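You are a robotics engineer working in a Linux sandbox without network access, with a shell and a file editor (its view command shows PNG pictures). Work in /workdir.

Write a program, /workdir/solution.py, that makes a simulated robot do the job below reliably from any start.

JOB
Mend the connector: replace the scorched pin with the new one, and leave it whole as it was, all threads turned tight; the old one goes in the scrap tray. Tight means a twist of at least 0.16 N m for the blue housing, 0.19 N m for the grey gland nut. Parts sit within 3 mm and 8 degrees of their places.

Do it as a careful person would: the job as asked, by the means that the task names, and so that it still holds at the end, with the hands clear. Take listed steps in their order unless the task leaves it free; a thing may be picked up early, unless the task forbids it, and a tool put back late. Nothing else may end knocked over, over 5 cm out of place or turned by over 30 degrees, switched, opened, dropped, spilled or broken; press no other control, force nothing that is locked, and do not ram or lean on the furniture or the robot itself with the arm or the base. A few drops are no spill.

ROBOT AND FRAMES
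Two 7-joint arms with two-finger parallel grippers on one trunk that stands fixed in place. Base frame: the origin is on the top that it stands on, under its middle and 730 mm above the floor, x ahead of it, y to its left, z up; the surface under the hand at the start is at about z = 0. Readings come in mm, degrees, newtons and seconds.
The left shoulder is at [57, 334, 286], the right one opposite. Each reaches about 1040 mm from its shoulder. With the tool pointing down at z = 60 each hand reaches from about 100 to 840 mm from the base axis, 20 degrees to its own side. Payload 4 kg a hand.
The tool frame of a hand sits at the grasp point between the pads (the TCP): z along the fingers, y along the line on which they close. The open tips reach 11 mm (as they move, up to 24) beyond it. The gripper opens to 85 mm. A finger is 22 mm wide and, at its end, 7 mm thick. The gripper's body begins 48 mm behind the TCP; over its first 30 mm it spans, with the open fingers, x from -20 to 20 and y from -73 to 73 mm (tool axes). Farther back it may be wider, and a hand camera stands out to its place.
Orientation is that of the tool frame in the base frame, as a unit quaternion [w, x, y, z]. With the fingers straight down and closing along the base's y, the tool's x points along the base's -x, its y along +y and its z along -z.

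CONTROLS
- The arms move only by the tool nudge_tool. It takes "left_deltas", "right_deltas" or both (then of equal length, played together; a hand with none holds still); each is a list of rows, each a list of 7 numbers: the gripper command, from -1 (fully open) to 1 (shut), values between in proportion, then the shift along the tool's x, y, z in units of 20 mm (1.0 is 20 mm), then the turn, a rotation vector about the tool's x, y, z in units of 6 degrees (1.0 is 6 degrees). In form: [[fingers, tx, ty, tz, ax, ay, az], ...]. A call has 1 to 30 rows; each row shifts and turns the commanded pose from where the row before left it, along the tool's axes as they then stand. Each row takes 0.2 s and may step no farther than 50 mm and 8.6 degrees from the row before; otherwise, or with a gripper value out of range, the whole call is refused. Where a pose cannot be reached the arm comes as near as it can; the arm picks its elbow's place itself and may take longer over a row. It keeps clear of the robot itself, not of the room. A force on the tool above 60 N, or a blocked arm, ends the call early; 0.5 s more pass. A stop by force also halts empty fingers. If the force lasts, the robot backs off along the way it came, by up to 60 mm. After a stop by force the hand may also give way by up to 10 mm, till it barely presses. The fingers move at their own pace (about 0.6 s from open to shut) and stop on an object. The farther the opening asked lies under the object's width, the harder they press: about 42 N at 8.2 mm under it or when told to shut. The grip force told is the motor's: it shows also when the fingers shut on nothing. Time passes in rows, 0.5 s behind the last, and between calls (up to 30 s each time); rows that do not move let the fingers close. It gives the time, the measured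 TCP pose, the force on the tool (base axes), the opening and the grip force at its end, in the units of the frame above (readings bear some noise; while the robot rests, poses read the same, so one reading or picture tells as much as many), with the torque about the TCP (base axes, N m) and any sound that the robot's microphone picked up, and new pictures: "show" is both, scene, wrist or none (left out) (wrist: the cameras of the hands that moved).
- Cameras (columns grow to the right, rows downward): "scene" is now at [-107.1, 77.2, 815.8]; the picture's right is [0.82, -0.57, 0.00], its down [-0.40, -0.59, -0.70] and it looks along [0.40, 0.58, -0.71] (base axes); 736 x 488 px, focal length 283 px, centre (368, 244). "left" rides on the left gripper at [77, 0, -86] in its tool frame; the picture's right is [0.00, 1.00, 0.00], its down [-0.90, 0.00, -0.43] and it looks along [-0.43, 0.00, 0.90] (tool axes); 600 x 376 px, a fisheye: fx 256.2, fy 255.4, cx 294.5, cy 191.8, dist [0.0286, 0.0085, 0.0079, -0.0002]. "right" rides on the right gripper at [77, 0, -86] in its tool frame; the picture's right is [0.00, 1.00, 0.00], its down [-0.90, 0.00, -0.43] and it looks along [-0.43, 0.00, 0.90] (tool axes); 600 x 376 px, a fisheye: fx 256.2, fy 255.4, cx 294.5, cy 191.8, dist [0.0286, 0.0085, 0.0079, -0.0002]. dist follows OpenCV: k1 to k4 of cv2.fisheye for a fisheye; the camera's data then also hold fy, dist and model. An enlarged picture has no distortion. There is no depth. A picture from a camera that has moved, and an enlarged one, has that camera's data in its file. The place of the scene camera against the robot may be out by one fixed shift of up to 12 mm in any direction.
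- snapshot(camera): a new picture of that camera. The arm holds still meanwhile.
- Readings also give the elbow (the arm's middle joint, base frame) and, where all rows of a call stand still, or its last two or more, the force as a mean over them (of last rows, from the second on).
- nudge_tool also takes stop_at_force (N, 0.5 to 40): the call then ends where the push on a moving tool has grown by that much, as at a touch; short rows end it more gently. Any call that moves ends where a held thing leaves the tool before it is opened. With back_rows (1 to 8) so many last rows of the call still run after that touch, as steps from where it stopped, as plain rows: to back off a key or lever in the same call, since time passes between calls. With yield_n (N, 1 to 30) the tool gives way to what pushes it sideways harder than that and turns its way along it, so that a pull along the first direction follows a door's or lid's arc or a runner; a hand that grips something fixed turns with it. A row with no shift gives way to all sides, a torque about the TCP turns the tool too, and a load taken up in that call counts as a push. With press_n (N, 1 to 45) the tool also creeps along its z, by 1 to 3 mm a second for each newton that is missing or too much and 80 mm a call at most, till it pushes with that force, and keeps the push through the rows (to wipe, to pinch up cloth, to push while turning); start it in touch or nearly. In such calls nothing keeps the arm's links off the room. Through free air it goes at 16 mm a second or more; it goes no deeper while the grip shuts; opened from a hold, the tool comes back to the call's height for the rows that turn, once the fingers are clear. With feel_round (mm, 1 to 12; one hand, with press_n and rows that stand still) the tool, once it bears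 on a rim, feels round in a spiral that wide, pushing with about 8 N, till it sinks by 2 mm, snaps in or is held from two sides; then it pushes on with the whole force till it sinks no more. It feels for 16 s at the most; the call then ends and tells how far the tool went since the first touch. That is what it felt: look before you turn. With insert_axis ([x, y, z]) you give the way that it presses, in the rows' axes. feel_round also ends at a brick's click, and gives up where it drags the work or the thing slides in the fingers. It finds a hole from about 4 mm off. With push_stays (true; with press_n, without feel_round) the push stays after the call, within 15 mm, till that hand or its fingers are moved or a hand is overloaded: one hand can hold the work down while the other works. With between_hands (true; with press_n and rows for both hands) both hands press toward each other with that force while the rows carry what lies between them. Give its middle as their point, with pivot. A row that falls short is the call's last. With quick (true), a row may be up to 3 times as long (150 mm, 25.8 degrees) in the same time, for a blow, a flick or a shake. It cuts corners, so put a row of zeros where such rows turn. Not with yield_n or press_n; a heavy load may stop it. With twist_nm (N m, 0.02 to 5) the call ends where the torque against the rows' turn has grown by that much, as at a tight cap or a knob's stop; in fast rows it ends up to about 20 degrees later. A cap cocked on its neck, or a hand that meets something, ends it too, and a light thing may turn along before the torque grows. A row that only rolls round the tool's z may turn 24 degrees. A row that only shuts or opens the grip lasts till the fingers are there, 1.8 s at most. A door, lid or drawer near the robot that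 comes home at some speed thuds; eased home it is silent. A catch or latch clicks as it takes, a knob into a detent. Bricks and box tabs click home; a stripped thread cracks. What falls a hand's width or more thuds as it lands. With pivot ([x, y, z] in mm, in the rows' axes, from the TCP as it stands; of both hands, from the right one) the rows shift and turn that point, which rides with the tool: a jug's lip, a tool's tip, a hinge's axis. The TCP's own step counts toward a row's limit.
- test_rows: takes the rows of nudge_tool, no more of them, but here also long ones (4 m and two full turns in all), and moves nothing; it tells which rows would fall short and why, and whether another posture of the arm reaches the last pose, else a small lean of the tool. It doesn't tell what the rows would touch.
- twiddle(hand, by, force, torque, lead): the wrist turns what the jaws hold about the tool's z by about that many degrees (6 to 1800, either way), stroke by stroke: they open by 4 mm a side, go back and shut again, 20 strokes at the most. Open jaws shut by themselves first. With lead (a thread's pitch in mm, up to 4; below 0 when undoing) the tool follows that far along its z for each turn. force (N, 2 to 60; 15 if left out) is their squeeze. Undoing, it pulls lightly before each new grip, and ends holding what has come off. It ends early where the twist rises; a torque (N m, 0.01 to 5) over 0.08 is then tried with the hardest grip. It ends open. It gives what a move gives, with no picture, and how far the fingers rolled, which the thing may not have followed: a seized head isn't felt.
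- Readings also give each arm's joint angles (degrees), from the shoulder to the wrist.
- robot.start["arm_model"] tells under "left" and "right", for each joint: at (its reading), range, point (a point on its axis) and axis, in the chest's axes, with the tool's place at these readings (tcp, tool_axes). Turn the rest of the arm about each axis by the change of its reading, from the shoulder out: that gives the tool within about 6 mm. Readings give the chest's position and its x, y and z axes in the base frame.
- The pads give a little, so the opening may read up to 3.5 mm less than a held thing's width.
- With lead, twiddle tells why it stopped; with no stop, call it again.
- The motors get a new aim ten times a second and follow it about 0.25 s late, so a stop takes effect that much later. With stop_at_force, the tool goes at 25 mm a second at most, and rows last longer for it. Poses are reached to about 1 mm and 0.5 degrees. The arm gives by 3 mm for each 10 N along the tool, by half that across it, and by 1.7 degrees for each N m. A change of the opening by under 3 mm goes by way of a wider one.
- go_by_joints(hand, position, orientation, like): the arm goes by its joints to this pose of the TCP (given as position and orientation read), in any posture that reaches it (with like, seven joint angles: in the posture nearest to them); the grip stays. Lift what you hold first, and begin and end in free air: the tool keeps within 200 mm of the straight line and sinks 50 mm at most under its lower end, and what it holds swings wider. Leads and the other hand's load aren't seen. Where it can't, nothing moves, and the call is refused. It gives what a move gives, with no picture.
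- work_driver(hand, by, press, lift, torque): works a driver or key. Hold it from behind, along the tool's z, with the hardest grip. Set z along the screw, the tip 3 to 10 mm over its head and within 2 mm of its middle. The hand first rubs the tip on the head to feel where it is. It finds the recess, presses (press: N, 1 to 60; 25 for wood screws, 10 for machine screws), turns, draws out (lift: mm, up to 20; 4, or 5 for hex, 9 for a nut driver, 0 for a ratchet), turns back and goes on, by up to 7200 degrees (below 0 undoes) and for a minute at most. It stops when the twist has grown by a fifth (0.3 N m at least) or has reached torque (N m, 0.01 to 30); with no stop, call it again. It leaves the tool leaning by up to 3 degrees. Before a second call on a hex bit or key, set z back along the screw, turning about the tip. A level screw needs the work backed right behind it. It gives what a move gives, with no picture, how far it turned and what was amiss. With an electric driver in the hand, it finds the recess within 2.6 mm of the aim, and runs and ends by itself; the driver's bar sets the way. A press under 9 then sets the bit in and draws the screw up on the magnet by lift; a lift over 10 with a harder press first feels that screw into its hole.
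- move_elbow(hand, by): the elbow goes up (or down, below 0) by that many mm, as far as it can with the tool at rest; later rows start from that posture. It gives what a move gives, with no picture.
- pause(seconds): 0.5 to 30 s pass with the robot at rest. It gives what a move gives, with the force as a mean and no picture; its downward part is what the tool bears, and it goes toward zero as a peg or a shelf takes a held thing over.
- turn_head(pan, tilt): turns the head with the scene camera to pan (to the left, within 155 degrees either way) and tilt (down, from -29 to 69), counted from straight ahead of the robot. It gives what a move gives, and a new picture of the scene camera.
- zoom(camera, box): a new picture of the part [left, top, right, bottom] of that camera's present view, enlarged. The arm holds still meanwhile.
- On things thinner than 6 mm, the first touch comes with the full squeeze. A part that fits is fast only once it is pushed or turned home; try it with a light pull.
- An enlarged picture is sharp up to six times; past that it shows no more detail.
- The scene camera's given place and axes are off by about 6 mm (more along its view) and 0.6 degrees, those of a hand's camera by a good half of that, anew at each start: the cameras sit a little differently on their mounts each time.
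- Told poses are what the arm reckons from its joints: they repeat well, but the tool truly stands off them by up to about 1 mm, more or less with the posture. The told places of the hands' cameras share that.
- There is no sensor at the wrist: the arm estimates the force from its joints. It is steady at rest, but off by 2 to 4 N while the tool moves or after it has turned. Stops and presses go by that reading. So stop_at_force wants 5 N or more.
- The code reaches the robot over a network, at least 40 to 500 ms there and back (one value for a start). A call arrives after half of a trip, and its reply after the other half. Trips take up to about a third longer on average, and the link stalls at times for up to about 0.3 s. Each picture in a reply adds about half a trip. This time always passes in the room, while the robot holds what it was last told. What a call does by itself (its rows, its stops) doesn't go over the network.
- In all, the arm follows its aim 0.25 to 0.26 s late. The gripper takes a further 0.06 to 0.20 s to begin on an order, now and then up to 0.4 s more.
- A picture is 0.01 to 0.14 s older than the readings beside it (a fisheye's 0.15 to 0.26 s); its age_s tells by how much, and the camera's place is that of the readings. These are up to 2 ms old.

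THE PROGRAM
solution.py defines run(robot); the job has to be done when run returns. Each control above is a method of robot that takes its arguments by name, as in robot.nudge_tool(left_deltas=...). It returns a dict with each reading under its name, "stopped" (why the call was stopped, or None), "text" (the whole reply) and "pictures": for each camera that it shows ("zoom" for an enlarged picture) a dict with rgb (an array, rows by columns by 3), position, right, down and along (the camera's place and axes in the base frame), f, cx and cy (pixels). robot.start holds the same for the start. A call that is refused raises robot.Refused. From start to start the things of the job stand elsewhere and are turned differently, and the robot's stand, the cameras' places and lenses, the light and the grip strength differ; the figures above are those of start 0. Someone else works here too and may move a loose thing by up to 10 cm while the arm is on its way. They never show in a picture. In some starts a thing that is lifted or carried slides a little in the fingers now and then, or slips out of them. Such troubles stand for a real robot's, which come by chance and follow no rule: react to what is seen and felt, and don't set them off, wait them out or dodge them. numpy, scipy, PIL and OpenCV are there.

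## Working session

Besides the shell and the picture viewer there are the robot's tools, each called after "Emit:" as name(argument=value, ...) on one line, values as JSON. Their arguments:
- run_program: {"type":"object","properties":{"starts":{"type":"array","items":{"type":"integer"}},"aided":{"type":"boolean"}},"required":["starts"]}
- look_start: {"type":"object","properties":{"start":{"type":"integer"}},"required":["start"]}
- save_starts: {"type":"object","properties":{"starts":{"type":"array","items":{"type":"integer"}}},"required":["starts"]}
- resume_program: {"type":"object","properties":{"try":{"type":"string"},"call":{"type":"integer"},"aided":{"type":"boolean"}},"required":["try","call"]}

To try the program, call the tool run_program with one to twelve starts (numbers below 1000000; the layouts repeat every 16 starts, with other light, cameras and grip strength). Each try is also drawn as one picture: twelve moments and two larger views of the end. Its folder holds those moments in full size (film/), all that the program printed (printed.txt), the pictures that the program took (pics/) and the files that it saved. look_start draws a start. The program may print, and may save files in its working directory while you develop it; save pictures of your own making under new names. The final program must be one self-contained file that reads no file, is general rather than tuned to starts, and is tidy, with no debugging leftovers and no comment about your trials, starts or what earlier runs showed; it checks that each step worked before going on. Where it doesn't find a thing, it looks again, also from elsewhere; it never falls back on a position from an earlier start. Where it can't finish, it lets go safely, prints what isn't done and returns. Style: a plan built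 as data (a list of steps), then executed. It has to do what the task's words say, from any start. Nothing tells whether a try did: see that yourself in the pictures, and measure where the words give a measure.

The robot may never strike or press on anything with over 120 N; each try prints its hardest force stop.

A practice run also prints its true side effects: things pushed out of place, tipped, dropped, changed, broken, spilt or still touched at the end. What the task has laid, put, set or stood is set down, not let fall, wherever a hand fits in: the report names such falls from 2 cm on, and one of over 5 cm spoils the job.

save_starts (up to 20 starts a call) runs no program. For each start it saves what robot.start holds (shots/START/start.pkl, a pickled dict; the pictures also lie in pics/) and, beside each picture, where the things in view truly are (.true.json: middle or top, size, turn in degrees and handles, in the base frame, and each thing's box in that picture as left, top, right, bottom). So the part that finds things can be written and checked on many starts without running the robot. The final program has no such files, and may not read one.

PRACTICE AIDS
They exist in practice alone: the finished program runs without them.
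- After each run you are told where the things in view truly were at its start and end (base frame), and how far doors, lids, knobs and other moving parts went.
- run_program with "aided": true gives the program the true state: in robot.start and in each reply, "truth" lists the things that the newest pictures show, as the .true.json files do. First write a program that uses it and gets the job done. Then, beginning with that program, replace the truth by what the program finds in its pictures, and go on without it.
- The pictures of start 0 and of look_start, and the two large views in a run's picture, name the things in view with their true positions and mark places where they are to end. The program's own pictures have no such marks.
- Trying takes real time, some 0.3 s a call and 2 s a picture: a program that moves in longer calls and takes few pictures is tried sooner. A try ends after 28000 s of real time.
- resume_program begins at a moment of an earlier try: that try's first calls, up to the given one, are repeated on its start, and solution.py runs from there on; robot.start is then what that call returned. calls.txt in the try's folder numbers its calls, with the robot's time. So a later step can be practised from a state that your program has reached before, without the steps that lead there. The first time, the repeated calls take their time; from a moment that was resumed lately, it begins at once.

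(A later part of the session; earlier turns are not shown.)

```bash
cd /workdir && cat src/c_vision.py src/d_hand.py
```

```text
# ---------------------------------------------------------------- pictures

def finger_reach(width):
    """How far the fingertips stand beyond the TCP."""
    return float(np.interp(width, [25, 55, 70, 85], [24, 20.5, 17, 11]))


def hand_contains(points, width, margin=0.):
    """Whether points in the tool frame lie within the fingers, the gripper's body or its camera."""
    x, y, z = points[..., 0], np.abs(points[..., 1]), points[..., 2]
    half, back = width / 2, finger_reach(width) - z
    inner = np.interp(back, [38, 39, 72], [half, half + 3, 8]) * (z > -48)
    outer = np.interp(back, [0, 14, 26, 45, 72], [half + 7.5, half + 8.5, half + 18, half + 25, 73])
    thick = np.interp(back, [24, 30, 45, 92, 102], [11, 14, 20, 20, 45])
    fingers = (back > -margin) & (np.abs(x) < thick + margin) & (y > inner - margin) & (y < outer + margin)
    return fingers | ((x > 0) & (x < 100 + margin) & (y < 28 + margin) & (z < -64 + margin))


def hand_corners(width):
    """Points that bound the hand from below, in the tool frame."""
    boxes = [(-11, 11, width / 2 + 8, finger_reach(width)), (-20, 20, 73, -48), (-45, 45, 45, -78), (20, 100, 28, -64)]
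    return np.array([[x, y, z] for x0, x1, half, z in boxes for x in (x0, x1) for y in (-half, half)])


def blueness(rgb):
    return np.clip((rgb[..., 2] - rgb[..., 0]) / (rgb.sum(-1) + 30) / .25, 0, 1)


def redness(rgb):
    return np.clip(((rgb[..., 0] - 2 * rgb[..., 1] + rgb[..., 2]) / (rgb.sum(-1) + 30) - .12) / .25, 0, 1)


def brassiness(rgb):
    return np.clip((np.log(rgb + 10) @ np.float32([-2, 3, -1]) + .1) / .3, 0, 1)


def darkness(rgb):
    return -np.log(rgb.max(-1) + 15) / .7


CUES = {
    'blue': lambda inner, outer: blueness(inner) - blueness(outer),
    'not blue': lambda inner, outer: blueness(outer) - blueness(inner),
    'red': lambda inner, outer: redness(inner) - redness(outer),
    'brass': lambda inner, outer: brassiness(inner) - brassiness(outer),
    'dark': lambda inner, outer: darkness(inner) - darkness(outer),
    'any': lambda inner, outer: np.linalg.norm(np.log((inner + 20) / (outer + 20)), axis=-1) / .5,
}


class View:
    """A picture with its camera; tool and width tell where the fingers stood in front of it."""

    def __init__(self, picture, tool=None, width=0., mount=None):
        self.picture, self.tool, self.width = picture, tool, width
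        self.rgb = cv2.GaussianBlur(np.asarray(picture['rgb'], np.float32), (0, 0), .7)
        self.focal = np.array([picture['f'], picture.get('fy') or picture['f']], float)
        self.centre = np.array([picture['cx'], picture['cy']], float)
        self.bend = picture['dist'] if picture.get('model') == 'fisheye' else None
        self.told = Pose(np.array(picture['position'], float),
                         np.array([picture['right'], picture['down'], picture['along']], float).T)
        self.correct(mount)

    def correct(self, mount):
        """Puts the camera where it truly sits; mount is that offset in the camera's own frame."""
        self.camera = self.told @ mount if mount else self.told

    def bent(self, angle):
        return 1 + sum(k * angle ** (2 * i + 2) for i, k in enumerate(self.bend))

    def project(self, points):
        local = self.camera.inner(points)
        if self.bend is None:
            scale = 1 / np.maximum(local[..., 2], 1e-3)
        else:
            off = np.maximum(np.hypot(local[..., 0], local[..., 1]), 1e-9)
            angle = np.arctan2(off, local[..., 2])
            scale = angle * self.bent(angle) / off
        return self.centre + self.focal * local[..., :2] * scale[..., None]

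    def on_level(self, pixels, z):
        """Where the rays through those pixels meet the level z."""
        flat = (np.asarray(pixels, float) - self.centre) / self.focal
        off = np.maximum(np.linalg.norm(flat, axis=-1, keepdims=True), 1e-9)
        angle = np.arctan(off)
        if self.bend is not None:
            for _ in range(8):
                angle = off / self.bent(angle)
        ray = np.concatenate([flat / off * np.sin(angle), np.cos(angle)], -1) @ self.camera.axes.T
        return self.camera.at + ray * (z - self.camera.at[2]) / np.minimum(ray[..., 2:], -1e-3)

    def pixel_size(self, point):
        return np.linalg.norm(point - self.camera.at) / self.focal[0]

    def shows(self, points):
        pixels = self.project(points)
        return ((pixels > 2) & (pixels < np.array(self.rgb.shape[1::-1]) - 3)).all(-1)

    def colours(self, points):
        """The colours at a two-dimensional array of points."""
        return cv2.remap(self.rgb, self.project(points).astype(np.float32), None, cv2.INTER_LINEAR,
                         borderMode=cv2.BORDER_REPLICATE)

    def sees(self, points, solids=()):
        """Which points are in the picture and not behind the fingers or the (shape, pose) solids."""
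        toward = self.camera.at - points
        seen = self.shows(points)
        near = points[:, None] + unit(toward)[:, None] * np.geomspace(.8, 110, 40)[:, None]
        for shape, pose in solids:
            seen &= ~shape.contains(pose.inner(near)).any(1)
        if self.tool:
            far = self.camera.at - unit(toward)[:, None] * np.arange(55, 150, 2.5)[:, None]
            before = np.arange(55, 150, 2.5) < np.linalg.norm(toward, axis=1)[:, None]
            seen &= ~(hand_contains(self.tool.inner(far), self.width, 1.2) & before).any(1)
        return seen

    def outline(self, shape, pose, others=(), spacing=1.5):
        """The visible edge points of a part, the way out across each edge, and their cues."""
        points, tangents, normals, cues = shape.outline(pose.inner(self.camera.at), spacing)
        points = pose.outer(points)
        across = unit(np.cross(tangents @ pose.axes.T, points - self.camera.at))
        across *= np.sign((across * (normals @ pose.axes.T)).sum(1))[:, None]
        seen = self.sees(points, [(shape, pose), *others])
        return points[seen], across[seen], cues[seen]

    def contrast(self, inner, outer, cues):
        """How well the colour steps fit the cues, from 0 up; one row for each cue."""
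        result = np.zeros(inner.shape[:2], np.float32)
        for cue in set(cues):
            rows = cues == cue
            result[rows] = CUES[cue](inner[rows], outer[rows])
        return result

    def edges(self, shape, pose, reach, others=()):
        """For each outline point: how far out the edge in the picture lies, and how clear it is."""
        points, across, cues = self.outline(shape, pose, others, max(.8, shape.radius / 16))
        if len(points) < 8:
            return points, across, np.zeros(len(points)), np.zeros(len(points))
        grain = max(reach / 12, .6 * self.pixel_size(pose.at))
        count = int(np.ceil(reach / grain)) + 3
        offsets = np.arange(-count, count + 1) * grain
        colours = self.colours(points[:, None] + across[:, None] * offsets[:, None])
        inner, outer = colours[:, :-2], colours[:, 2:]
        steps = np.maximum(self.contrast(inner, outer, cues), np.minimum(CUES['any'](inner, outer), .15))
        steps = cv2.GaussianBlur(steps + .05 * CUES['any'](inner, outer), (3, 1), 0)
        peaks = (steps[:, 1:-1] >= steps[:, :-2]) & (steps[:, 1:-1] >= steps[:, 2:])
        merit = peaks * np.minimum(steps[:, 1:-1], .3 + .2 * steps[:, 1:-1]) / (1 + (offsets[2:-2] / reach) ** 2)
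        best, rows = merit.argmax(1) + 1, np.arange(len(points))
        window = colours[rows[:, None], np.clip(best[:, None] + np.arange(-2, 5), 0, 2 * count)]
        ramp = np.maximum((np.diff(window, axis=1) * (window[:, -1:] - window[:, :1])).sum(-1), 0) ** 2 + 1e-6
        fine = ramp @ (np.arange(6) - 2.5) / ramp.sum(1)
        return points, across, offsets[best + 1] + fine * grain, np.clip(steps[rows, best] / .12 - .3, 0, 1)


Fit = namedtuple('Fit', 'pose quality')


def robust_solve(slopes, gaps, weights, scale, spread, drift):
    """Least squares that discounts outliers; each unknown, with its drift so far, keeps to its spread."""
    step = np.zeros(slopes.shape[1])
    for narrowing in (3, 2, 1, 1):
        trust = weights / (1 + ((gaps - slopes @ step) / (scale * narrowing)) ** 2) ** 2 / (3 * scale) ** 2
        step = np.linalg.solve((slopes.T * trust) @ slopes + np.diag(spread ** -2.),
                               (slopes.T * trust) @ gaps - drift / spread ** 2)
    return step


def fit(views, shape, guess, spread, reach=3., others=(), frame=np.eye(3)):
    """Fits a part's pose; spread gives how free it is to shift and turn along the axes of frame."""
    pose, drift, spread = guess, np.zeros(6), np.maximum(np.array(spread, float), 1e-3)
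    finest = max(.7, 1.5 * views[0].pixel_size(guess.at))
    for band in [*np.geomspace(max(reach, finest), finest, 5), finest]:
        points, across, gaps, weights = map(np.concatenate, zip(*(view.edges(shape, pose, band, others) for view in views)))
        middle = shape.middle(pose)
        slopes = np.hstack([across @ frame, np.radians(np.cross(points - middle, across)) @ frame])
        step = robust_solve(slopes, gaps, weights, band / 4, spread, drift)
        drift += step
        rotation = turn(frame @ step[3:])
        pose = Pose(middle + frame @ step[:3] + rotation @ (pose.at - middle), rotation @ pose.axes)
    hits = weights * (np.abs(gaps - slopes @ step) < finest * .5)
    return Fit(pose, float(hits.sum() / max(len(hits), 40 * len(views))))


def best_fit(fits):
    return max(fits, key=lambda found: found.quality, default=Fit(None, 0.))


def ranking(scans):
    """The fits of several scans together, the best first."""
    return sorted((found for fits in scans for found in fits), key=lambda found: -found.quality)


def scan(view, shape, guess, radius, grid, others=()):
    """Tries a part at level shifts round guess; gives rough fits, the best first."""
    tile = min(20., radius)
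    ticks = np.arange(-tile, tile + grid / 2, grid)
    shifts = np.stack([*np.meshgrid(ticks, ticks), np.zeros((len(ticks),) * 2)], -1).reshape(-1, 3)
    span = np.arange(-np.ceil((radius - tile) / (2 * tile)), np.ceil((radius - tile) / (2 * tile)) + 1) * 2 * tile
    found = []
    for x in span:
        for y in span:
            pose = guess.shifted([x, y, 0])
            if np.hypot(x, y) > radius + tile or not view.shows(shape.middle(pose)):
                continue
            points, across, cues = view.outline(shape, pose, others, max(2., shape.radius / 5))
            if len(points) < 12:
                continue
            inner, outer = (view.colours((points + side * grid * across)[:, None] + shifts) for side in (-.8, .8))
            scores = np.clip(view.contrast(inner, outer, cues), 0, .7).sum(0) / .7 / max(len(points), 30)
            found.append(Fit(pose.shifted(shifts[scores.argmax()]), float(scores.max())))
    return ranking([found])


def suspects(view, shape, guesses, others, twins):
    """The likeliest poses of a part in a wide picture.

    The guesses are poses, each with a radius to search; twins are points on things that look alike.
    """
    heads, poses = [], []
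    for pose, quality in ranking(scan(view, shape, guess, radius, 2.2, others * (radius < 20))[:5] for guess, radius in guesses):
        head = pose.outer(UP * shape.height * .85)
        off_twins = np.linalg.norm(view.project(twins) - view.project(head), axis=1) * view.pixel_size(head)
        if len(poses) < 5 and quality > .25 and (off_twins > 6).all() and all(np.linalg.norm(head - h) > 10 for h in heads):
            heads.append(head)
            poses.append(pose)
    return poses


def triangulate(views, shape, pose, grid, others):
    """Fits a part in any posture to two views, beginning with its pose as the first one shows it."""
    ray = unit(views[0].camera.at - shape.middle(pose))
    along = ranking(scan(views[1], shape, pose.shifted(ray * step), grid, grid, others) for step in range(-15, 40, 2))
    pose = along[0].pose if along else pose
    for reach in (4., 2.5):
        pose = fit(views, shape, pose, [4, 4, 6, 10, 10, 10], reach, others).pose
    return Fit(pose, min(fit([view], shape, pose, [1, 1, 1, .5, .5, .5], 2., others).quality for view in views))


def blue_housings(view, foot):
    """Rough fits to the things in a wide picture that look like the housing, its foot at that level."""
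    count, _, stats, middles = cv2.connectedComponentsWithStats((blueness(view.rgb) > .5).astype(np.uint8))
    found = []
    for label in range(1, count):
        point = view.on_level(middles[label], foot + 35)
        if 700 < stats[label, cv2.CC_STAT_AREA] * view.pixel_size(point) ** 2 < 9000 and np.hypot(*point[:2]) < 1100:
            found += scan(view, HOUSING, upright(at_height(point, foot)), 30, max(2.5, view.pixel_size(point)))[:1]
    return found


def calibrate(views, shape, guess):
    """Finds the camera's offset on its mount and the upright part's place from views all round it."""
    mount, pose, drift = Pose(np.zeros(3)), guess, np.zeros(9)
    spread = np.array([20, 20, 1.5, 4, 4, 4, .4, .4, .4])
    for rough in (True, False, False):
        seen = []
        for view in views:
            starts = [pose]
            if rough:
                starts += [found.pose for rise in (-5, 0, 5) for found in scan(view, shape, guess.shifted(UP * rise), 18, 2.)]
            alone = best_fit(fit([view], shape, start, [5, 5, 5, .5, .5, 0]) for start in starts).pose
            points, across, gaps, weights = view.edges(shape, alone, .8)
            seen.append((alone.inner(points), view.camera.inner(points + across * gaps[:, None]),
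                         across @ view.camera.axes, weights))
        weights = np.concatenate([entry[3] for entry in seen])
        for scale in (10, 3, 1, .4, .2, .2):
            slopes, gaps = [], []
            for view, (model, edge, across, _) in zip(views, seen):
                gaps.append((across * (edge - view.camera.inner(pose.outer(model)))).sum(1))
                slopes.append(np.hstack([across @ view.camera.axes.T, -across, -np.radians(np.cross(edge, across))]))
            step = robust_solve(np.vstack(slopes), np.concatenate(gaps), weights * scale ** 2, scale, spread, drift)
            drift += step
            pose, mount = pose.shifted(step[:3]), mount @ Pose(step[3:6], turn(step[6:]))
            for view in views:
                view.correct(mount)
    return mount, pose, float(np.average(np.abs(np.concatenate(gaps)) < .8, weights=weights))


def level_grid(centre, half, step):
    ticks = np.arange(-half, half + 1., step)
    return centre + np.stack([*np.meshgrid(ticks, ticks), np.zeros((len(ticks),) * 2)], -1)


def bare_board(views, centre):
    """Points of the board round the connector, and how far the bare wood reaches round each."""
    grid = level_grid(centre, 300, 3)
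    ring = np.abs(np.linalg.norm(grid - centre, axis=-1) - 94) < 6
    votes, voters = np.zeros((2, *ring.shape), int)
    for view in views:
        logs, shown = np.log(view.colours(grid) + 8), view.shows(grid)
        tint = np.stack([logs[..., 0] - logs[..., 1], logs[..., 1] - logs[..., 2], logs[..., 1]], -1)
        votes += shown & (np.abs(tint - np.median(tint[ring & shown], 0)) < [.1, .25, .8]).all(-1)
        voters += shown
    bare = ((votes > 0) & (2 * votes >= voters)).astype(np.uint8)
    bare = cv2.morphologyEx(cv2.medianBlur(bare, 3), cv2.MORPH_OPEN, np.ones((5, 5)))
    labels = cv2.connectedComponents(bare)[1]
    bare = np.isin(labels, labels[ring]) & (bare > 0)
    room = 3 * cv2.distanceTransform(np.pad(bare, 1).astype(np.uint8), cv2.DIST_L2, 5)[1:-1, 1:-1]
    return grid[bare], room[bare]


def find_tray(view, centre, half):
    """The pose of the red tray near centre, a point of the board, or None."""
    grid = level_grid(centre + UP * TRAY.height, half, 2)
    red = ((redness(view.colours(grid)) > .35) & view.shows(grid)).astype(np.uint8)
    count, labels = cv2.connectedComponents(cv2.morphologyEx(red, cv2.MORPH_CLOSE, np.ones((5, 5))))
    for label in range(1, count):
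        points = grid[labels == label][:, :2].astype(np.float32)
        middle, size, angle = cv2.minAreaRect(points)
        if (np.abs(np.sort(size)[::-1] - TRAY_SIZE - 3) < 12).all() and 4 * len(points) > .75 * size[0] * size[1]:
            return upright(at_height(middle, centre[2]), angle + 90 * (size[0] < size[1]))
    return None


# ---------------------------------------------------------------- the hand

class Trouble(Exception):
    """Something went wrong that another attempt may mend."""


class Hand:
    """One arm with its camera. It keeps count of the commanded pose, which the rows add to."""

    def __init__(self, robot, side):
        self.robot, self.side = robot, side
        self.yaw, self.joints = 0., robot.start[side + '_joint angles']
        self.read(robot.start)
        self.resync()
        self.asked_width = self.width
        self.lens = View(robot.start['pictures'][side])
        self.bracket = self.tool.inverse() @ self.lens.told
        self.mount, self.cramped = None, False
        self.note_posture()

    def note_posture(self):
        """Remembers this posture, and the yaw at which the wrist is in the middle of its range."""
        self.easy_yaw = self.yaw + self.joints[6]
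        self.easy_joints = [*self.joints[:6], 0.]

    def relax(self, at):
        """Goes to that point in the remembered posture."""
        x, y, z, w = map(float, Rotation.from_matrix(tool_axes(self.easy_yaw)).as_quat())
        self.read(self.robot.go_by_joints(hand=self.side, position=[*map(float, at)], orientation=[w, x, y, z],
                                          like=self.easy_joints))
        self.yaw, self.wrist_turned, self.cramped = self.easy_yaw, 0., False
        self.resync()

    def read(self, reply):
        w, x, y, z = reply[self.side + '_orientation']
        self.tool = Pose(np.array(reply[self.side + '_position'], float), Rotation.from_quat([x, y, z, w]).as_matrix())
        self.width = reply[self.side + '_width']
        self.stopped = reply.get('stopped')
        joints = reply[self.side + '_joint angles']
        self.wrist_turned, self.joints = joints[6] - self.joints[6], joints

    def resync(self):
        """Takes the measured pose as the commanded one."""
        self.aim = self.tool
        self.yaw = nearest_angle(bearing(self.tool.axes[:, 1]) - 90, self.yaw - self.wrist_turned)
        self.pitch = float(np.degrees(np.arctan2(-self.tool.axis @ heading(self.yaw), -self.tool.axis[2])))

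    def rows_through(self, poses):
        fingers = float(np.clip(1 - 2 * self.asked_width / 85, -1, 1))
        return [[fingers, *map(float, a.inner(b.at) / 20), *map(float, turn_vector(a.axes.T @ b.axes) / 6)]
                for a, b in zip([self.aim, *poses], poses)]

    def path(self, at, yaw, pitch, pace, turn_pace=7.5):
        """Poses from the commanded one to that one, starting and ending gently."""
        askew = turn_vector(self.aim.axes @ tool_axes(self.yaw, self.pitch).T)
        length = np.linalg.norm(at - self.aim.at)
        angle = np.hypot(yaw - self.yaw, pitch - self.pitch) + np.linalg.norm(askew)
        shares = np.ones(max(1, int(np.ceil(max(length / pace, angle / turn_pace)))))
        if length / len(shares) > 8 or angle / len(shares) > 4:
            shares = np.r_[.5, shares[1:], .5, .2, .05]
        return [Pose(self.aim.at + s * (at - self.aim.at),
                     turn(askew * (1 - s)) @ tool_axes(self.yaw + s * (yaw - self.yaw), self.pitch + s * (pitch - self.pitch)))
                for s in np.cumsum(shares) / shares.sum()]

    def play(self, poses, **options):
        """Moves through the poses; tells whether the arm got to the last one."""
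        for start in range(0, len(poses), 30):
            batch = poses[start:start + 30]
            reply = self.robot.nudge_tool(**{self.side + '_deltas': self.rows_through(batch)}, **options)
            self.read(reply)
            miss = self.tool.at - batch[-1].at
            if (self.stopped or 'out of reach' in reply['text'] or np.linalg.norm(miss) > 10
                    or np.linalg.norm(turn_vector(self.tool.axes.T @ batch[-1].axes)) > 4):
                self.resync()
                self.cramped = not self.stopped
                return False
            self.aim = batch[-1].shifted(miss * (np.abs(miss) > 1.7))
            self.yaw = nearest_angle(bearing(self.aim.axes[:, 1]) - 90, self.yaw - self.wrist_turned)
        return True

    def move(self, at=None, yaw=None, pitch=None, pace=28.):
        """A move through free air."""
        at = self.aim.at if at is None else at
        yaw, pitch = self.yaw if yaw is None else yaw, self.pitch if pitch is None else pitch
        if not self.play(self.path(at, yaw, pitch, pace)):
            raise Trouble(self.stopped or 'the arm fell short')
        self.yaw, self.pitch = yaw, pitch

    def twist(self, by, lead):
        """Turns clockwise by that angle, following a thread; tells whether nothing hard was met."""
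        poses = self.path(self.aim.at - UP * lead * by / 360, self.yaw - by, self.pitch, 28)
        return self.play(poses, twist_nm=.55) if by > 0 else self.play(poses)

    def feel(self, by, pace, force=8.):
        """A straight move that ends at a touch; tells whether it went all the way."""
        start, yaw, pitch = self.aim, self.yaw, self.pitch
        count = max(1, int(np.ceil(np.linalg.norm(by) / pace)))
        free = self.play([start.shifted(by * (i + 1) / count) for i in range(count)], stop_at_force=force)
        if not free and 'as much as was asked' in (self.stopped or ''):
            self.aim = start.shifted(unit(by) * ((self.tool.at - start.at) @ unit(by)))
            self.yaw, self.pitch = yaw, pitch
        return free

    def settle(self, point, goal, within=.45):
        """Brings a point of the tool frame over goal; it ends moving down, as the next move will."""
        for _ in range(5):
            miss = at_height(goal - self.tool.outer(point), 0)
            if np.linalg.norm(miss) < within:
                break
            level = self.aim.shifted(.8 * miss)
            if not self.play([level.shifted(2.5 * UP), level]):
                raise Trouble(self.stopped or 'the arm fell short')

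    def reaches(self, *stances):
        """Whether the arm can turn its wrist and then go through these places, yaws and pitches."""
        turning = [(self.aim.at, yaw, 0) for yaw in np.linspace(self.yaw, stances[0][1], 4)[1:]]
        rows = self.rows_through([Pose(at, tool_axes(yaw, pitch)) for at, yaw, pitch in [*turning, *stances]])
        return 'fall short' not in self.robot.test_rows(**{self.side + '_deltas': rows})['text']

    def fingers(self, width):
        """Opens to that width; 0 grips."""
        self.asked_width = width
        self.play([self.aim])

    def twiddle(self, **options):
        self.read(self.robot.twiddle(hand=self.side, **options))
        self.resync()
        self.asked_width = self.width

    def view(self, picture):
        view = View(picture, width=self.width, mount=self.mount)
        view.tool = self.tool = view.told @ self.bracket.inverse()
        return view

    def snapshot(self):
        return self.view(self.robot.snapshot(camera=self.side)['pictures'][self.side])

    def look(self, point, radius):
        """An enlarged picture of what lies within radius of the point."""
        self.lens.told = self.tool @ self.bracket
        self.lens.correct(self.mount)
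        size = np.array(self.lens.rgb.shape[1::-1])
        half = int(np.clip(radius / self.lens.pixel_size(point), size[0] / 12, size[1] / 2 - 1))
        u, v = (int(c) for c in np.clip(self.lens.project(point), half, size - half))
        return self.view(self.robot.zoom(camera=self.side, box=[u - half, v - half, u + half, v + half])['pictures']['zoom'])
```

```bash
cd /workdir && sed -n 1,420p src/e_job.py
```

```text
# ---------------------------------------------------------------- the job

BOARD_LEVEL = 10.       # the board's top, as a first guess
LEAD, THREAD = 3., 6.   # the housing's thread: its pitch and its length
FULL_THREAD = 360 * THREAD / LEAD
STROKE = 260.           # of the wrist when screwing
LEAN = -25.             # of the hand when it lays a part down, away from the shoulder
PITCHES = -25., 68.     # the hand's limits when it stands a part up
CLEARANCE = 15.         # between what travels and what it passes over
UPRIGHT = 7.            # the greatest lean of a part that counts as standing
ATTEMPTS = 8


@dataclass
class Part:
    name: str
    shape: Shape
    grip: float         # the TCP's height over the foot when it is held
    width: float        # at the grip
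    opening: float      # of the fingers round it
    seat: np.ndarray    # its foot in the connector, from the board under the connector's middle
    depth: float        # how far it rises from its seat before it is free
    lying: float = 90.  # its lean when it has fallen over
    pose: Pose = None   # where it was seen last
    held: Pose = None   # in the tool frame, while it is held
    facing: float = None  # its yaw before it was first taken out
    seated: bool = True
    lost: bool = False
    misses: int = 0     # failed tries at gripping it where it has fallen

    @property
    def grid(self):
        return float(np.clip(self.shape.radius / 10, 1.2, 2.5))

    @property
    def is_pin(self):
        return self.shape.radius < 10

    @property
    def middle(self):
        return self.shape.middle(self.pose)

    @property
    def stands(self):
        return self.pose.lean <= UPRIGHT

    @property
    def pitch(self):
        """The hand's pitch at which the held part stands upright."""
        return float(np.degrees(np.arctan2(self.held.axis[0], -self.held.axis[2])))

    def lowest(self, pose):
        return pose.outer(self.shape.skin())[:, 2].min()

    def resting(self, axes, point):
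        """Its pose with those axes, its middle over the point and its lowest edge level with it."""
        pose = Pose(point - axes[:, 2] * self.shape.height / 2, axes)
        return pose.shifted(UP * (point[2] - self.lowest(pose)))

    def fallen(self, way, point):
        """Its pose when it lies on the point, its top end toward that heading."""
        return self.resting(turn(UP * way) @ turn([0, self.lying, 0]), point)


GOOD_PINS = ANY_PIN.moved(PIN_PLACES[1] + UP * 22) + ANY_PIN.moved(PIN_PLACES[2] + UP * 22)
BASE = SHROUD + GOOD_PINS + EMPTY_HOLE


class Job:
    def __init__(self, robot):
        self.robot, self.hand = robot, None
        self.housing = Part('housing', HOUSING, 52, 54.5, 72, UP * 56, 56 + THREAD)
        self.liner = Part('liner', LINER, 29, 41.7, 62, UP * 73, 22)
        self.keeper = Part('keeper', KEEPER, 43, 10, 24, UP * 68, 16, lying=126)
        self.old_pin = Part('scorched pin', OLD_PIN, 72, 8.8, 22, PIN_PLACES[0] + UP * 22, 42, lying=86)
        self.new_pin = Part('new pin', NEW_PIN, 72, 8.8, 22, PIN_PLACES[0] + UP * 22, 42, lying=86, seated=False)
        self.parts = {part.name: part for part in (self.housing, self.liner, self.keeper, self.old_pin, self.new_pin)}
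        self.base = self.tray = self.block = self.floor = None
        self.views, self.thread_left = [], 0.

    # ------------------------------------------------------------ what stands where

    @property
    def board(self):
        return self.base.at[2]

    @property
    def load(self):
        return next((part for part in self.parts.values() if part.held), None)

    def seat(self, part):
        return self.base @ Pose(part.seat)

    def set_base(self, base):
        """Moves the connector, as it is known, with all that sits in it."""
        for part in self.parts.values():
            if part.seated:
                part.pose = base @ (self.base.inverse() @ part.pose if part.pose else Pose(part.seat))
        self.base = base

    def loose_solids(self, but=None):
        return [(part.shape, self.hand.tool @ part.held if part.held else part.pose)
                for part in self.parts.values() if part.pose and not part.lost and part is not but]

    def solids(self, but=None):
        """The shapes and poses of all known things, but for that part."""
        fixed = [(PLATE + BASE, self.base), (TRAY, self.tray), (BLOCK, self.block)]
        return [(shape, pose) for shape, pose in fixed if pose] + self.loose_solids(but)

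    def skin(self, but=None):
        return np.vstack([pose.outer(shape.skin()) for shape, pose in self.solids(but)])

    def room_for_hand(self, skin, at, yaw, pitch, width):
        """The margin, up to 12 mm, that the hand has there from those points."""
        points = Pose(at, tool_axes(yaw, pitch)).inner(skin)
        return next((margin for margin in (12, 8, 4, 1) if not hand_contains(points, width, margin).any()), 0)

    def best_yaw(self, part, pose):
        """The hand's yaw for gripping the part in that pose: clear of the neighbours, with a free view."""
        easy = usual = self.hand.easy_yaw
        if part.width < 20:
            usual = nearest_angle(self.base.yaw + 180, easy, 120 if part is self.keeper else 360)
            usual = usual if abs(usual - easy) < 140 else nearest_angle(usual, easy, 180)
        if apart(pose.at, self.base.at) < 20:
            return usual
        skin, at = self.skin(part), pose.at + UP * part.grip

        def merit(yaw):
            eye = (Pose(at + UP * 30, tool_axes(yaw)) @ self.hand.bracket).at
            sight = pose.at + np.linspace(.15, .8, 12)[:, None] * (eye - pose.at)
            hidden = np.linalg.norm(skin[:, None] - sight, axis=-1).min() < part.shape.radius
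            return self.room_for_hand(skin, at, yaw, 0, part.opening) - 3 * hidden - abs(yaw - usual) / 90

        return max([usual, *(easy + np.arange(-120, 121, 15))], key=merit)

    def free_spot(self, part, wish):
        """A bare place on the board near the connector, if possible with that much room all round."""
        points, room = self.floor
        gaps = np.min([np.linalg.norm((points - pose.at)[:, :2], axis=1) - shape.radius
                       for shape, pose in self.solids(part)[1:]], axis=0)
        fits = ((np.linalg.norm((points - self.block.at)[:, :2], axis=1) > 130) & (room > part.shape.radius + 8)
                & (np.linalg.norm((points - self.base.at)[:, :2], axis=1) > 100))
        if not fits.any():
            raise Trouble('there is no room on the board')
        cramped = np.maximum(wish - room, 0) + np.maximum(part.shape.radius + 40 - gaps, 0)
        cost = np.linalg.norm(points - self.base.at, axis=1) + 5 * cramped + 1e6 * ~fits
        return upright(points[cost.argmin()])

    # ------------------------------------------------------------ moving about

    def hang(self, pitch):
        """How far the hand and its load reach below the TCP."""
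        points = hand_corners(self.hand.asked_width if not self.load else self.load.width)
        if self.load:
            points = np.vstack([points, self.load.held.outer(self.load.shape.skin())])
        return -(points @ tool_axes(0, pitch)[2]).min()

    def safe_level(self, start, end, pitch):
        """The TCP's height that clears all things along the way."""
        skin = self.skin(self.load)
        way = start[:2] + np.linspace(0, 1, 12)[:, None] * (end - start)[:2]
        near = np.linalg.norm(skin[:, None, :2] - way, axis=-1).min(1) < 60 + 2 * max(abs(pitch), abs(self.hand.pitch))
        top = skin[near, 2].max(initial=self.board + 35)
        return top + CLEARANCE + max(self.hang(lean) for lean in (self.hand.pitch, 0, pitch))

    def fly_over(self, at, yaw, pitch=0.):
        """Goes up, across and down to that pose, or to the safe level over it."""
        hand = self.hand
        level = self.safe_level(hand.aim.at, at, pitch)
        pace = 18. if self.load else 28.
        if hand.aim.at[2] < level - 2:
            hand.move(at_height(hand.aim.at, level), pace=pace)
        if abs(hand.pitch) > 25 and abs(yaw - hand.yaw) > 25:
            hand.move(pitch=0)
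        if abs(pitch) > 25 and abs(yaw - hand.yaw) > 25:
            hand.move(yaw=yaw)
        at = at_height(at, max(at[2], level))
        if np.linalg.norm(at - hand.aim.at) > 2 or np.hypot(yaw - hand.yaw, pitch - hand.pitch) > 1:
            hand.move(at, yaw, pitch, pace)

    def lower(self, at, pace=5.):
        """Goes straight to a point close by, where nothing should be met."""
        hand = self.hand
        for _ in range(2):
            if np.linalg.norm(at - hand.aim.at) > 1 and not hand.feel(at - hand.aim.at, pace, 10.):
                hand.move(hand.aim.at + UP * 10)
                raise Trouble('something is in the way of the hand')

    def rise(self):
        """Lifts the hand straight up, above all that may stand on the board."""
        hand = self.hand
        level = self.board + 190 + self.hang(hand.pitch)
        if hand.aim.at[2] < level - 2:
            hand.feel(UP * (level - hand.aim.at[2]), 5., 15.)

    def overview(self, point, yaw):
        """Puts the camera high over the point, with the fingers out of its way."""
        self.rise()
        self.fly_over(at_height(point, self.hand.aim.at[2]), yaw)
        if not self.load and self.hand.asked_width < 85:
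            self.hand.fingers(85)

    # ------------------------------------------------------------ looking

    def remeasure(self, part, rise=.4):
        """Looks at the part where it is thought to be; tells whether it is there."""
        threaded = part.seated and part is self.housing
        view = self.hand.look(part.middle, part.shape.radius + 28)
        if part.seated and not threaded and not self.refit_base(view):
            return False
        guesses = [self.seat(part).shifted(UP * rise) for rise in (0, 3, 6)] if threaded else [part.pose]
        others, spread = self.solids(part), [3, 3, 3 if threaded else rise, 0, 0, 3. * (part is self.keeper)]
        rough = ranking(scan(view, part.shape, guess, 6, part.grid, others) for guess in guesses)
        pose, quality = best_fit(fit([view], part.shape, start, spread, 3., others)
                                 for start in [*guesses, *(found.pose for found in rough)])
        if quality < .62:
            return False
        if threaded:
            self.set_base(self.base.shifted(at_height(pose.at - self.base.at, 0)))
        part.pose = pose
        return True

    def refit_base(self, view):
        """Measures the open connector anew; tells whether it is still about where it was."""
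        others = self.solids()[1:]
        found = fit([view], BASE, self.base, [1.5, 1.5, .1, 0, 0, 1.5], 2.5, others)
        if found.quality > .6:
            self.set_base(Pose(at_height(found.pose.at, self.board), found.pose.axes))
        return found.quality > .6

    def find_base(self):
        """Looks for the open connector round where it stood."""
        for yaw in self.hand.easy_yaw + np.array([0, 90, -90]):
            self.overview(self.base.at + UP * 56, yaw)
            shape = sum((part.shape.moved(part.seat) for part in self.parts.values() if part.seated), BASE)
            ranked = scan(self.hand.look(self.base.at + UP * 56, 140), shape, self.base, 120, 2.)
            if not ranked:
                continue
            view = self.hand.look(ranked[0].pose.at + UP * 64, 45)
            best = best_fit(fit([view], shape, upright(ranked[0].pose.at, self.base.yaw + turned), [4, 4, .1, 0, 0, 5], 4.)
                            for turned in range(-48, 49, 8))
            if best.quality > .6:
                self.set_base(Pose(at_height(best.pose.at, self.board), best.pose.axes))
                return
        raise Trouble('the connector is not to be seen')

    def rests(self, part, point, radius):
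        """Groups of poses that a lost part may have come to, each pose with a radius to search."""
        spins = [turn(UP * spin) for spin in range(0, 120, 15 if part is self.keeper else 120)]
        seats = [self.seat(part).at] + [self.block.at + 2 * UP] * (part is self.new_pin)
        seats = [seat for seat in seats if apart(seat, point) < radius]
        yield [(Pose(seat + UP * rise, axes), 6) for seat in seats for rise in range(0, 45, 6) for axes in spins]
        yield [(part.resting(axes, point), radius) for axes in spins]
        yield [(part.resting(turn(20 * heading(way)) @ axes, seat + UP * part.depth * share), 16)
               for seat in seats for way in range(0, 360, 45) for share in (.3, .8) for axes in spins[::2]]
        yield [(part.fallen(way, seat + UP * part.depth), 50) for seat in seats for way in range(0, 360, 10)]
        yield [(part.fallen(way, point), radius) for way in range(0, 360, 10)]

    def twins(self, part):
        """Points along the other pins, if the part is a pin."""
        pins = [self.base @ Pose(place + UP * 22) for place in PIN_PLACES[1:]]
        points = [pose.outer(UP * z) for pose in pins for z in (46, 53, 60)]
        if part is self.new_pin:
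            points += [self.old_pin.pose.outer(UP * z) for z in range(0, 63, 4)]
        return np.array(points)[:None if part.is_pin else 0]

    def sight(self, part, point, radius, others):
        """The best fit of the part from where the hand stands, and the enlarged picture of it."""
        wide, best = self.hand.look(point + UP * 30, radius + 30), (Fit(None, 0.), None)
        for guesses in self.rests(part, point, radius):
            for pose in suspects(wide, BRASS_PIN if part is self.new_pin else part.shape, guesses, others, self.twins(part)):
                view = self.hand.look(part.shape.middle(pose), 55)
                for reach in (4., 2.):
                    pose, quality = fit([view], part.shape, pose, [3, 3, 5, 3, 3, 6], reach, others)
                if quality > best[0].quality and part.lowest(pose) > self.board - 16:
                    best = Fit(pose, quality), view
                if best[0].quality > .8:
                    return best
        return best

    def search(self, part):
        """Looks for a part that is not where it was, and makes sure of it from a second side."""
        hand, point = self.hand, at_height(part.middle, self.board)
        part.lost = True
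        others = [(BASE, self.base), (BLOCK, self.block), *self.loose_solids(part)]
        for radius, first, second in ((125, 0, 80), (125, 120, 40), (210, -120, -40), (210, -60, -130)):
            self.overview(point, hand.easy_yaw + first)
            (pose, quality), view = self.sight(part, point, radius, others)
            if quality > .55:
                self.overview(part.shape.middle(pose), hand.easy_yaw + second)
                views = [view, hand.look(part.shape.middle(pose), 65)]
                pose, quality = triangulate(views, part.shape, pose, part.grid, others)
                if quality > .62:
                    break
        else:
            raise Trouble(f'the {part.name} is not to be seen')
        seat = self.seat(part).at
        part.pose, part.lost = pose if pose.lean > UPRIGHT else upright(pose.at, pose.yaw), False
        part.seated = part.stands and apart(pose.at, seat) < 6 and pose.at[2] > seat[2] - 6
        if part is self.new_pin and part.stands and pose.at[2] < self.board + 6:
            self.block = part.pose.shifted(-2 * UP)

    def check_grip(self):
        part = self.load
        if part and self.hand.width < part.width - 4:
            part.pose, part.held, part.lost = self.hand.tool @ part.held, None, True
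            self.robot.pause(seconds=1.5)
            raise Trouble(f'the {part.name} slipped out of the fingers')

    def check_hold(self, radius=0.):
        """Measures how the held part sits in the fingers; gives the picture."""
        self.check_grip()
        hand, part = self.hand, self.load
        view = hand.look((hand.tool @ part.held).outer(UP * part.shape.height * .4), max(radius, part.shape.radius + 26))
        others, spread = self.solids(part), [3, .7, 4, .5, 4, 3. * (part is self.keeper)]
        for slides, leans in (([0], [0]), ([-3, 0, 3, 6, 9, 12], [-10, -5, 0, 5, 10])):
            guesses = [view.tool @ Pose(UP * slide, turn([0, lean, 0])) @ part.held for slide in slides for lean in leans]
            best = best_fit(fit([view], part.shape, guess, spread, 3., others, view.tool.axes) for guess in guesses)
            if best.quality > .75:
                break
        if best.quality > .55:
            part.held = view.tool.inverse() @ best.pose
        else:
            hand.fingers(0)
            self.check_grip()
        part.pose = view.tool @ part.held
        return view

    # ------------------------------------------------------------ handling

    def hover(self, part, yaw=None):
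        """Brings the open hand over the part and measures the part from there."""
        hand = self.hand
        for _ in range(4):
            if part.lost:
                self.search(part)
            if not part.stands:
                raise Trouble(f'the {part.name} does not stand upright')
            before, over = part.pose, part.shape.height + 12 + finger_reach(part.opening)
            self.fly_over(before.at + UP * over, self.best_yaw(part, before) if yaw is None else yaw)
            if abs(hand.asked_width - part.opening) > 1:
                hand.fingers(part.opening)
            if self.remeasure(part):
                if apart(part.pose.at, before.at) < 5:
                    return
            elif part.seated and apart(before.at, self.seat(part).at) < 8:
                self.find_base()
                part.lost = apart(part.pose.at, before.at) < 4
            else:
                part.lost = True
        raise Trouble(f'the {part.name} cannot be measured')

    def slanted_grips(self, part, pose, to_stand):
        """Places, yaws and pitches to grip a leaning or lying part: so as to stand it up, or else from straight above."""
        hand, skin, reach = self.hand, self.skin(part), finger_reach(part.width) - 10
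        heights = [part.grip - reach] if to_stand else part.shape.height * np.array([.45, .25, .85])
        grips = []
        for height in heights:
            for side in sorted((1, -1), key=lambda side: -(side * pose.axis) @ heading(hand.easy_yaw)):
                yaw = nearest_angle(bearing(side * pose.axis), hand.easy_yaw)
                pitch = float(np.clip(side * pose.lean, LEAN, -LEAN)) * to_stand
                axes = tool_axes(yaw, pitch)
                at = pose.outer(UP * height) - axes[:, 2] * reach
                at[2] = max(at[2], part.lowest(pose) + 1 - (hand_corners(part.width) @ axes[2]).min())
                if ((not to_stand or PITCHES[0] < pitch - side * pose.lean < PITCHES[1])
                        and all(self.room_for_hand(skin, at + UP * rise, yaw, pitch, part.width + 8) for rise in range(0, 60, 10))
                        and hand.reaches((at + UP * 100, yaw, pitch), (at, yaw, pitch))):
                    grips.append((at, yaw, pitch))
                    break
        return grips

    def grasp_fallen(self, part):
        """Grips a part that is not upright, in another way after each miss."""
        hand = self.hand
        grips = self.slanted_grips(part, part.pose, True) + self.slanted_grips(part, part.pose, False)
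        if not grips:
            part.lost = True
            raise Trouble(f'the {part.name} lies where the hand cannot get at it')
        at, yaw, pitch = grips[part.misses % len(grips)]
        hand.fingers(part.width + 8 if part.is_pin else part.opening)
        self.fly_over(at + UP * 40, yaw, pitch)
        part.lost, part.misses = True, part.misses + 1
        self.lower(at + UP * 8)
        hand.settle(np.zeros(3), at, .6)
        if not hand.feel(-UP * (13 if part.is_pin and part.pose.lean > 60 else 8), 2., 6.):
            hand.move(hand.tool.at + UP * .5)
        self.close_on(part)

    def grasp(self, part, yaw=None):
        hand = self.hand
        self.hover(part, yaw)
        at = part.pose.at + UP * part.grip
        hand.move(at_height(at, hand.aim.at[2]))
        self.lower(at)
        hand.settle(np.zeros(3), at, .6)
        self.close_on(part)

    def close_on(self, part):
        hand = self.hand
        hand.fingers(0)
        if abs(hand.width - part.width) > 4:
            hand.fingers(part.opening)
            hand.move(hand.aim.at + UP * 25)
            raise Trouble(f'the fingers did not close on the {part.name}')
        part.held, part.lost, part.misses = hand.tool.inverse() @ part.pose, False, 0
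        part.held.at[1] = 0.
        if part.facing is None:
            part.facing = part.pose.yaw

    def wind(self, yaw):
        """Lets go of the housing and turns the open hand round it to that yaw."""
        hand = self.hand
        if abs(hand.yaw - yaw) > 5:
            hand.fingers(self.housing.opening)
            hand.move(yaw=yaw)
            hand.settle(np.zeros(3), self.base.at, .6)

    def unscrew(self):
        """Undoes the held housing stroke by stroke, until a light pull finds it free."""
```

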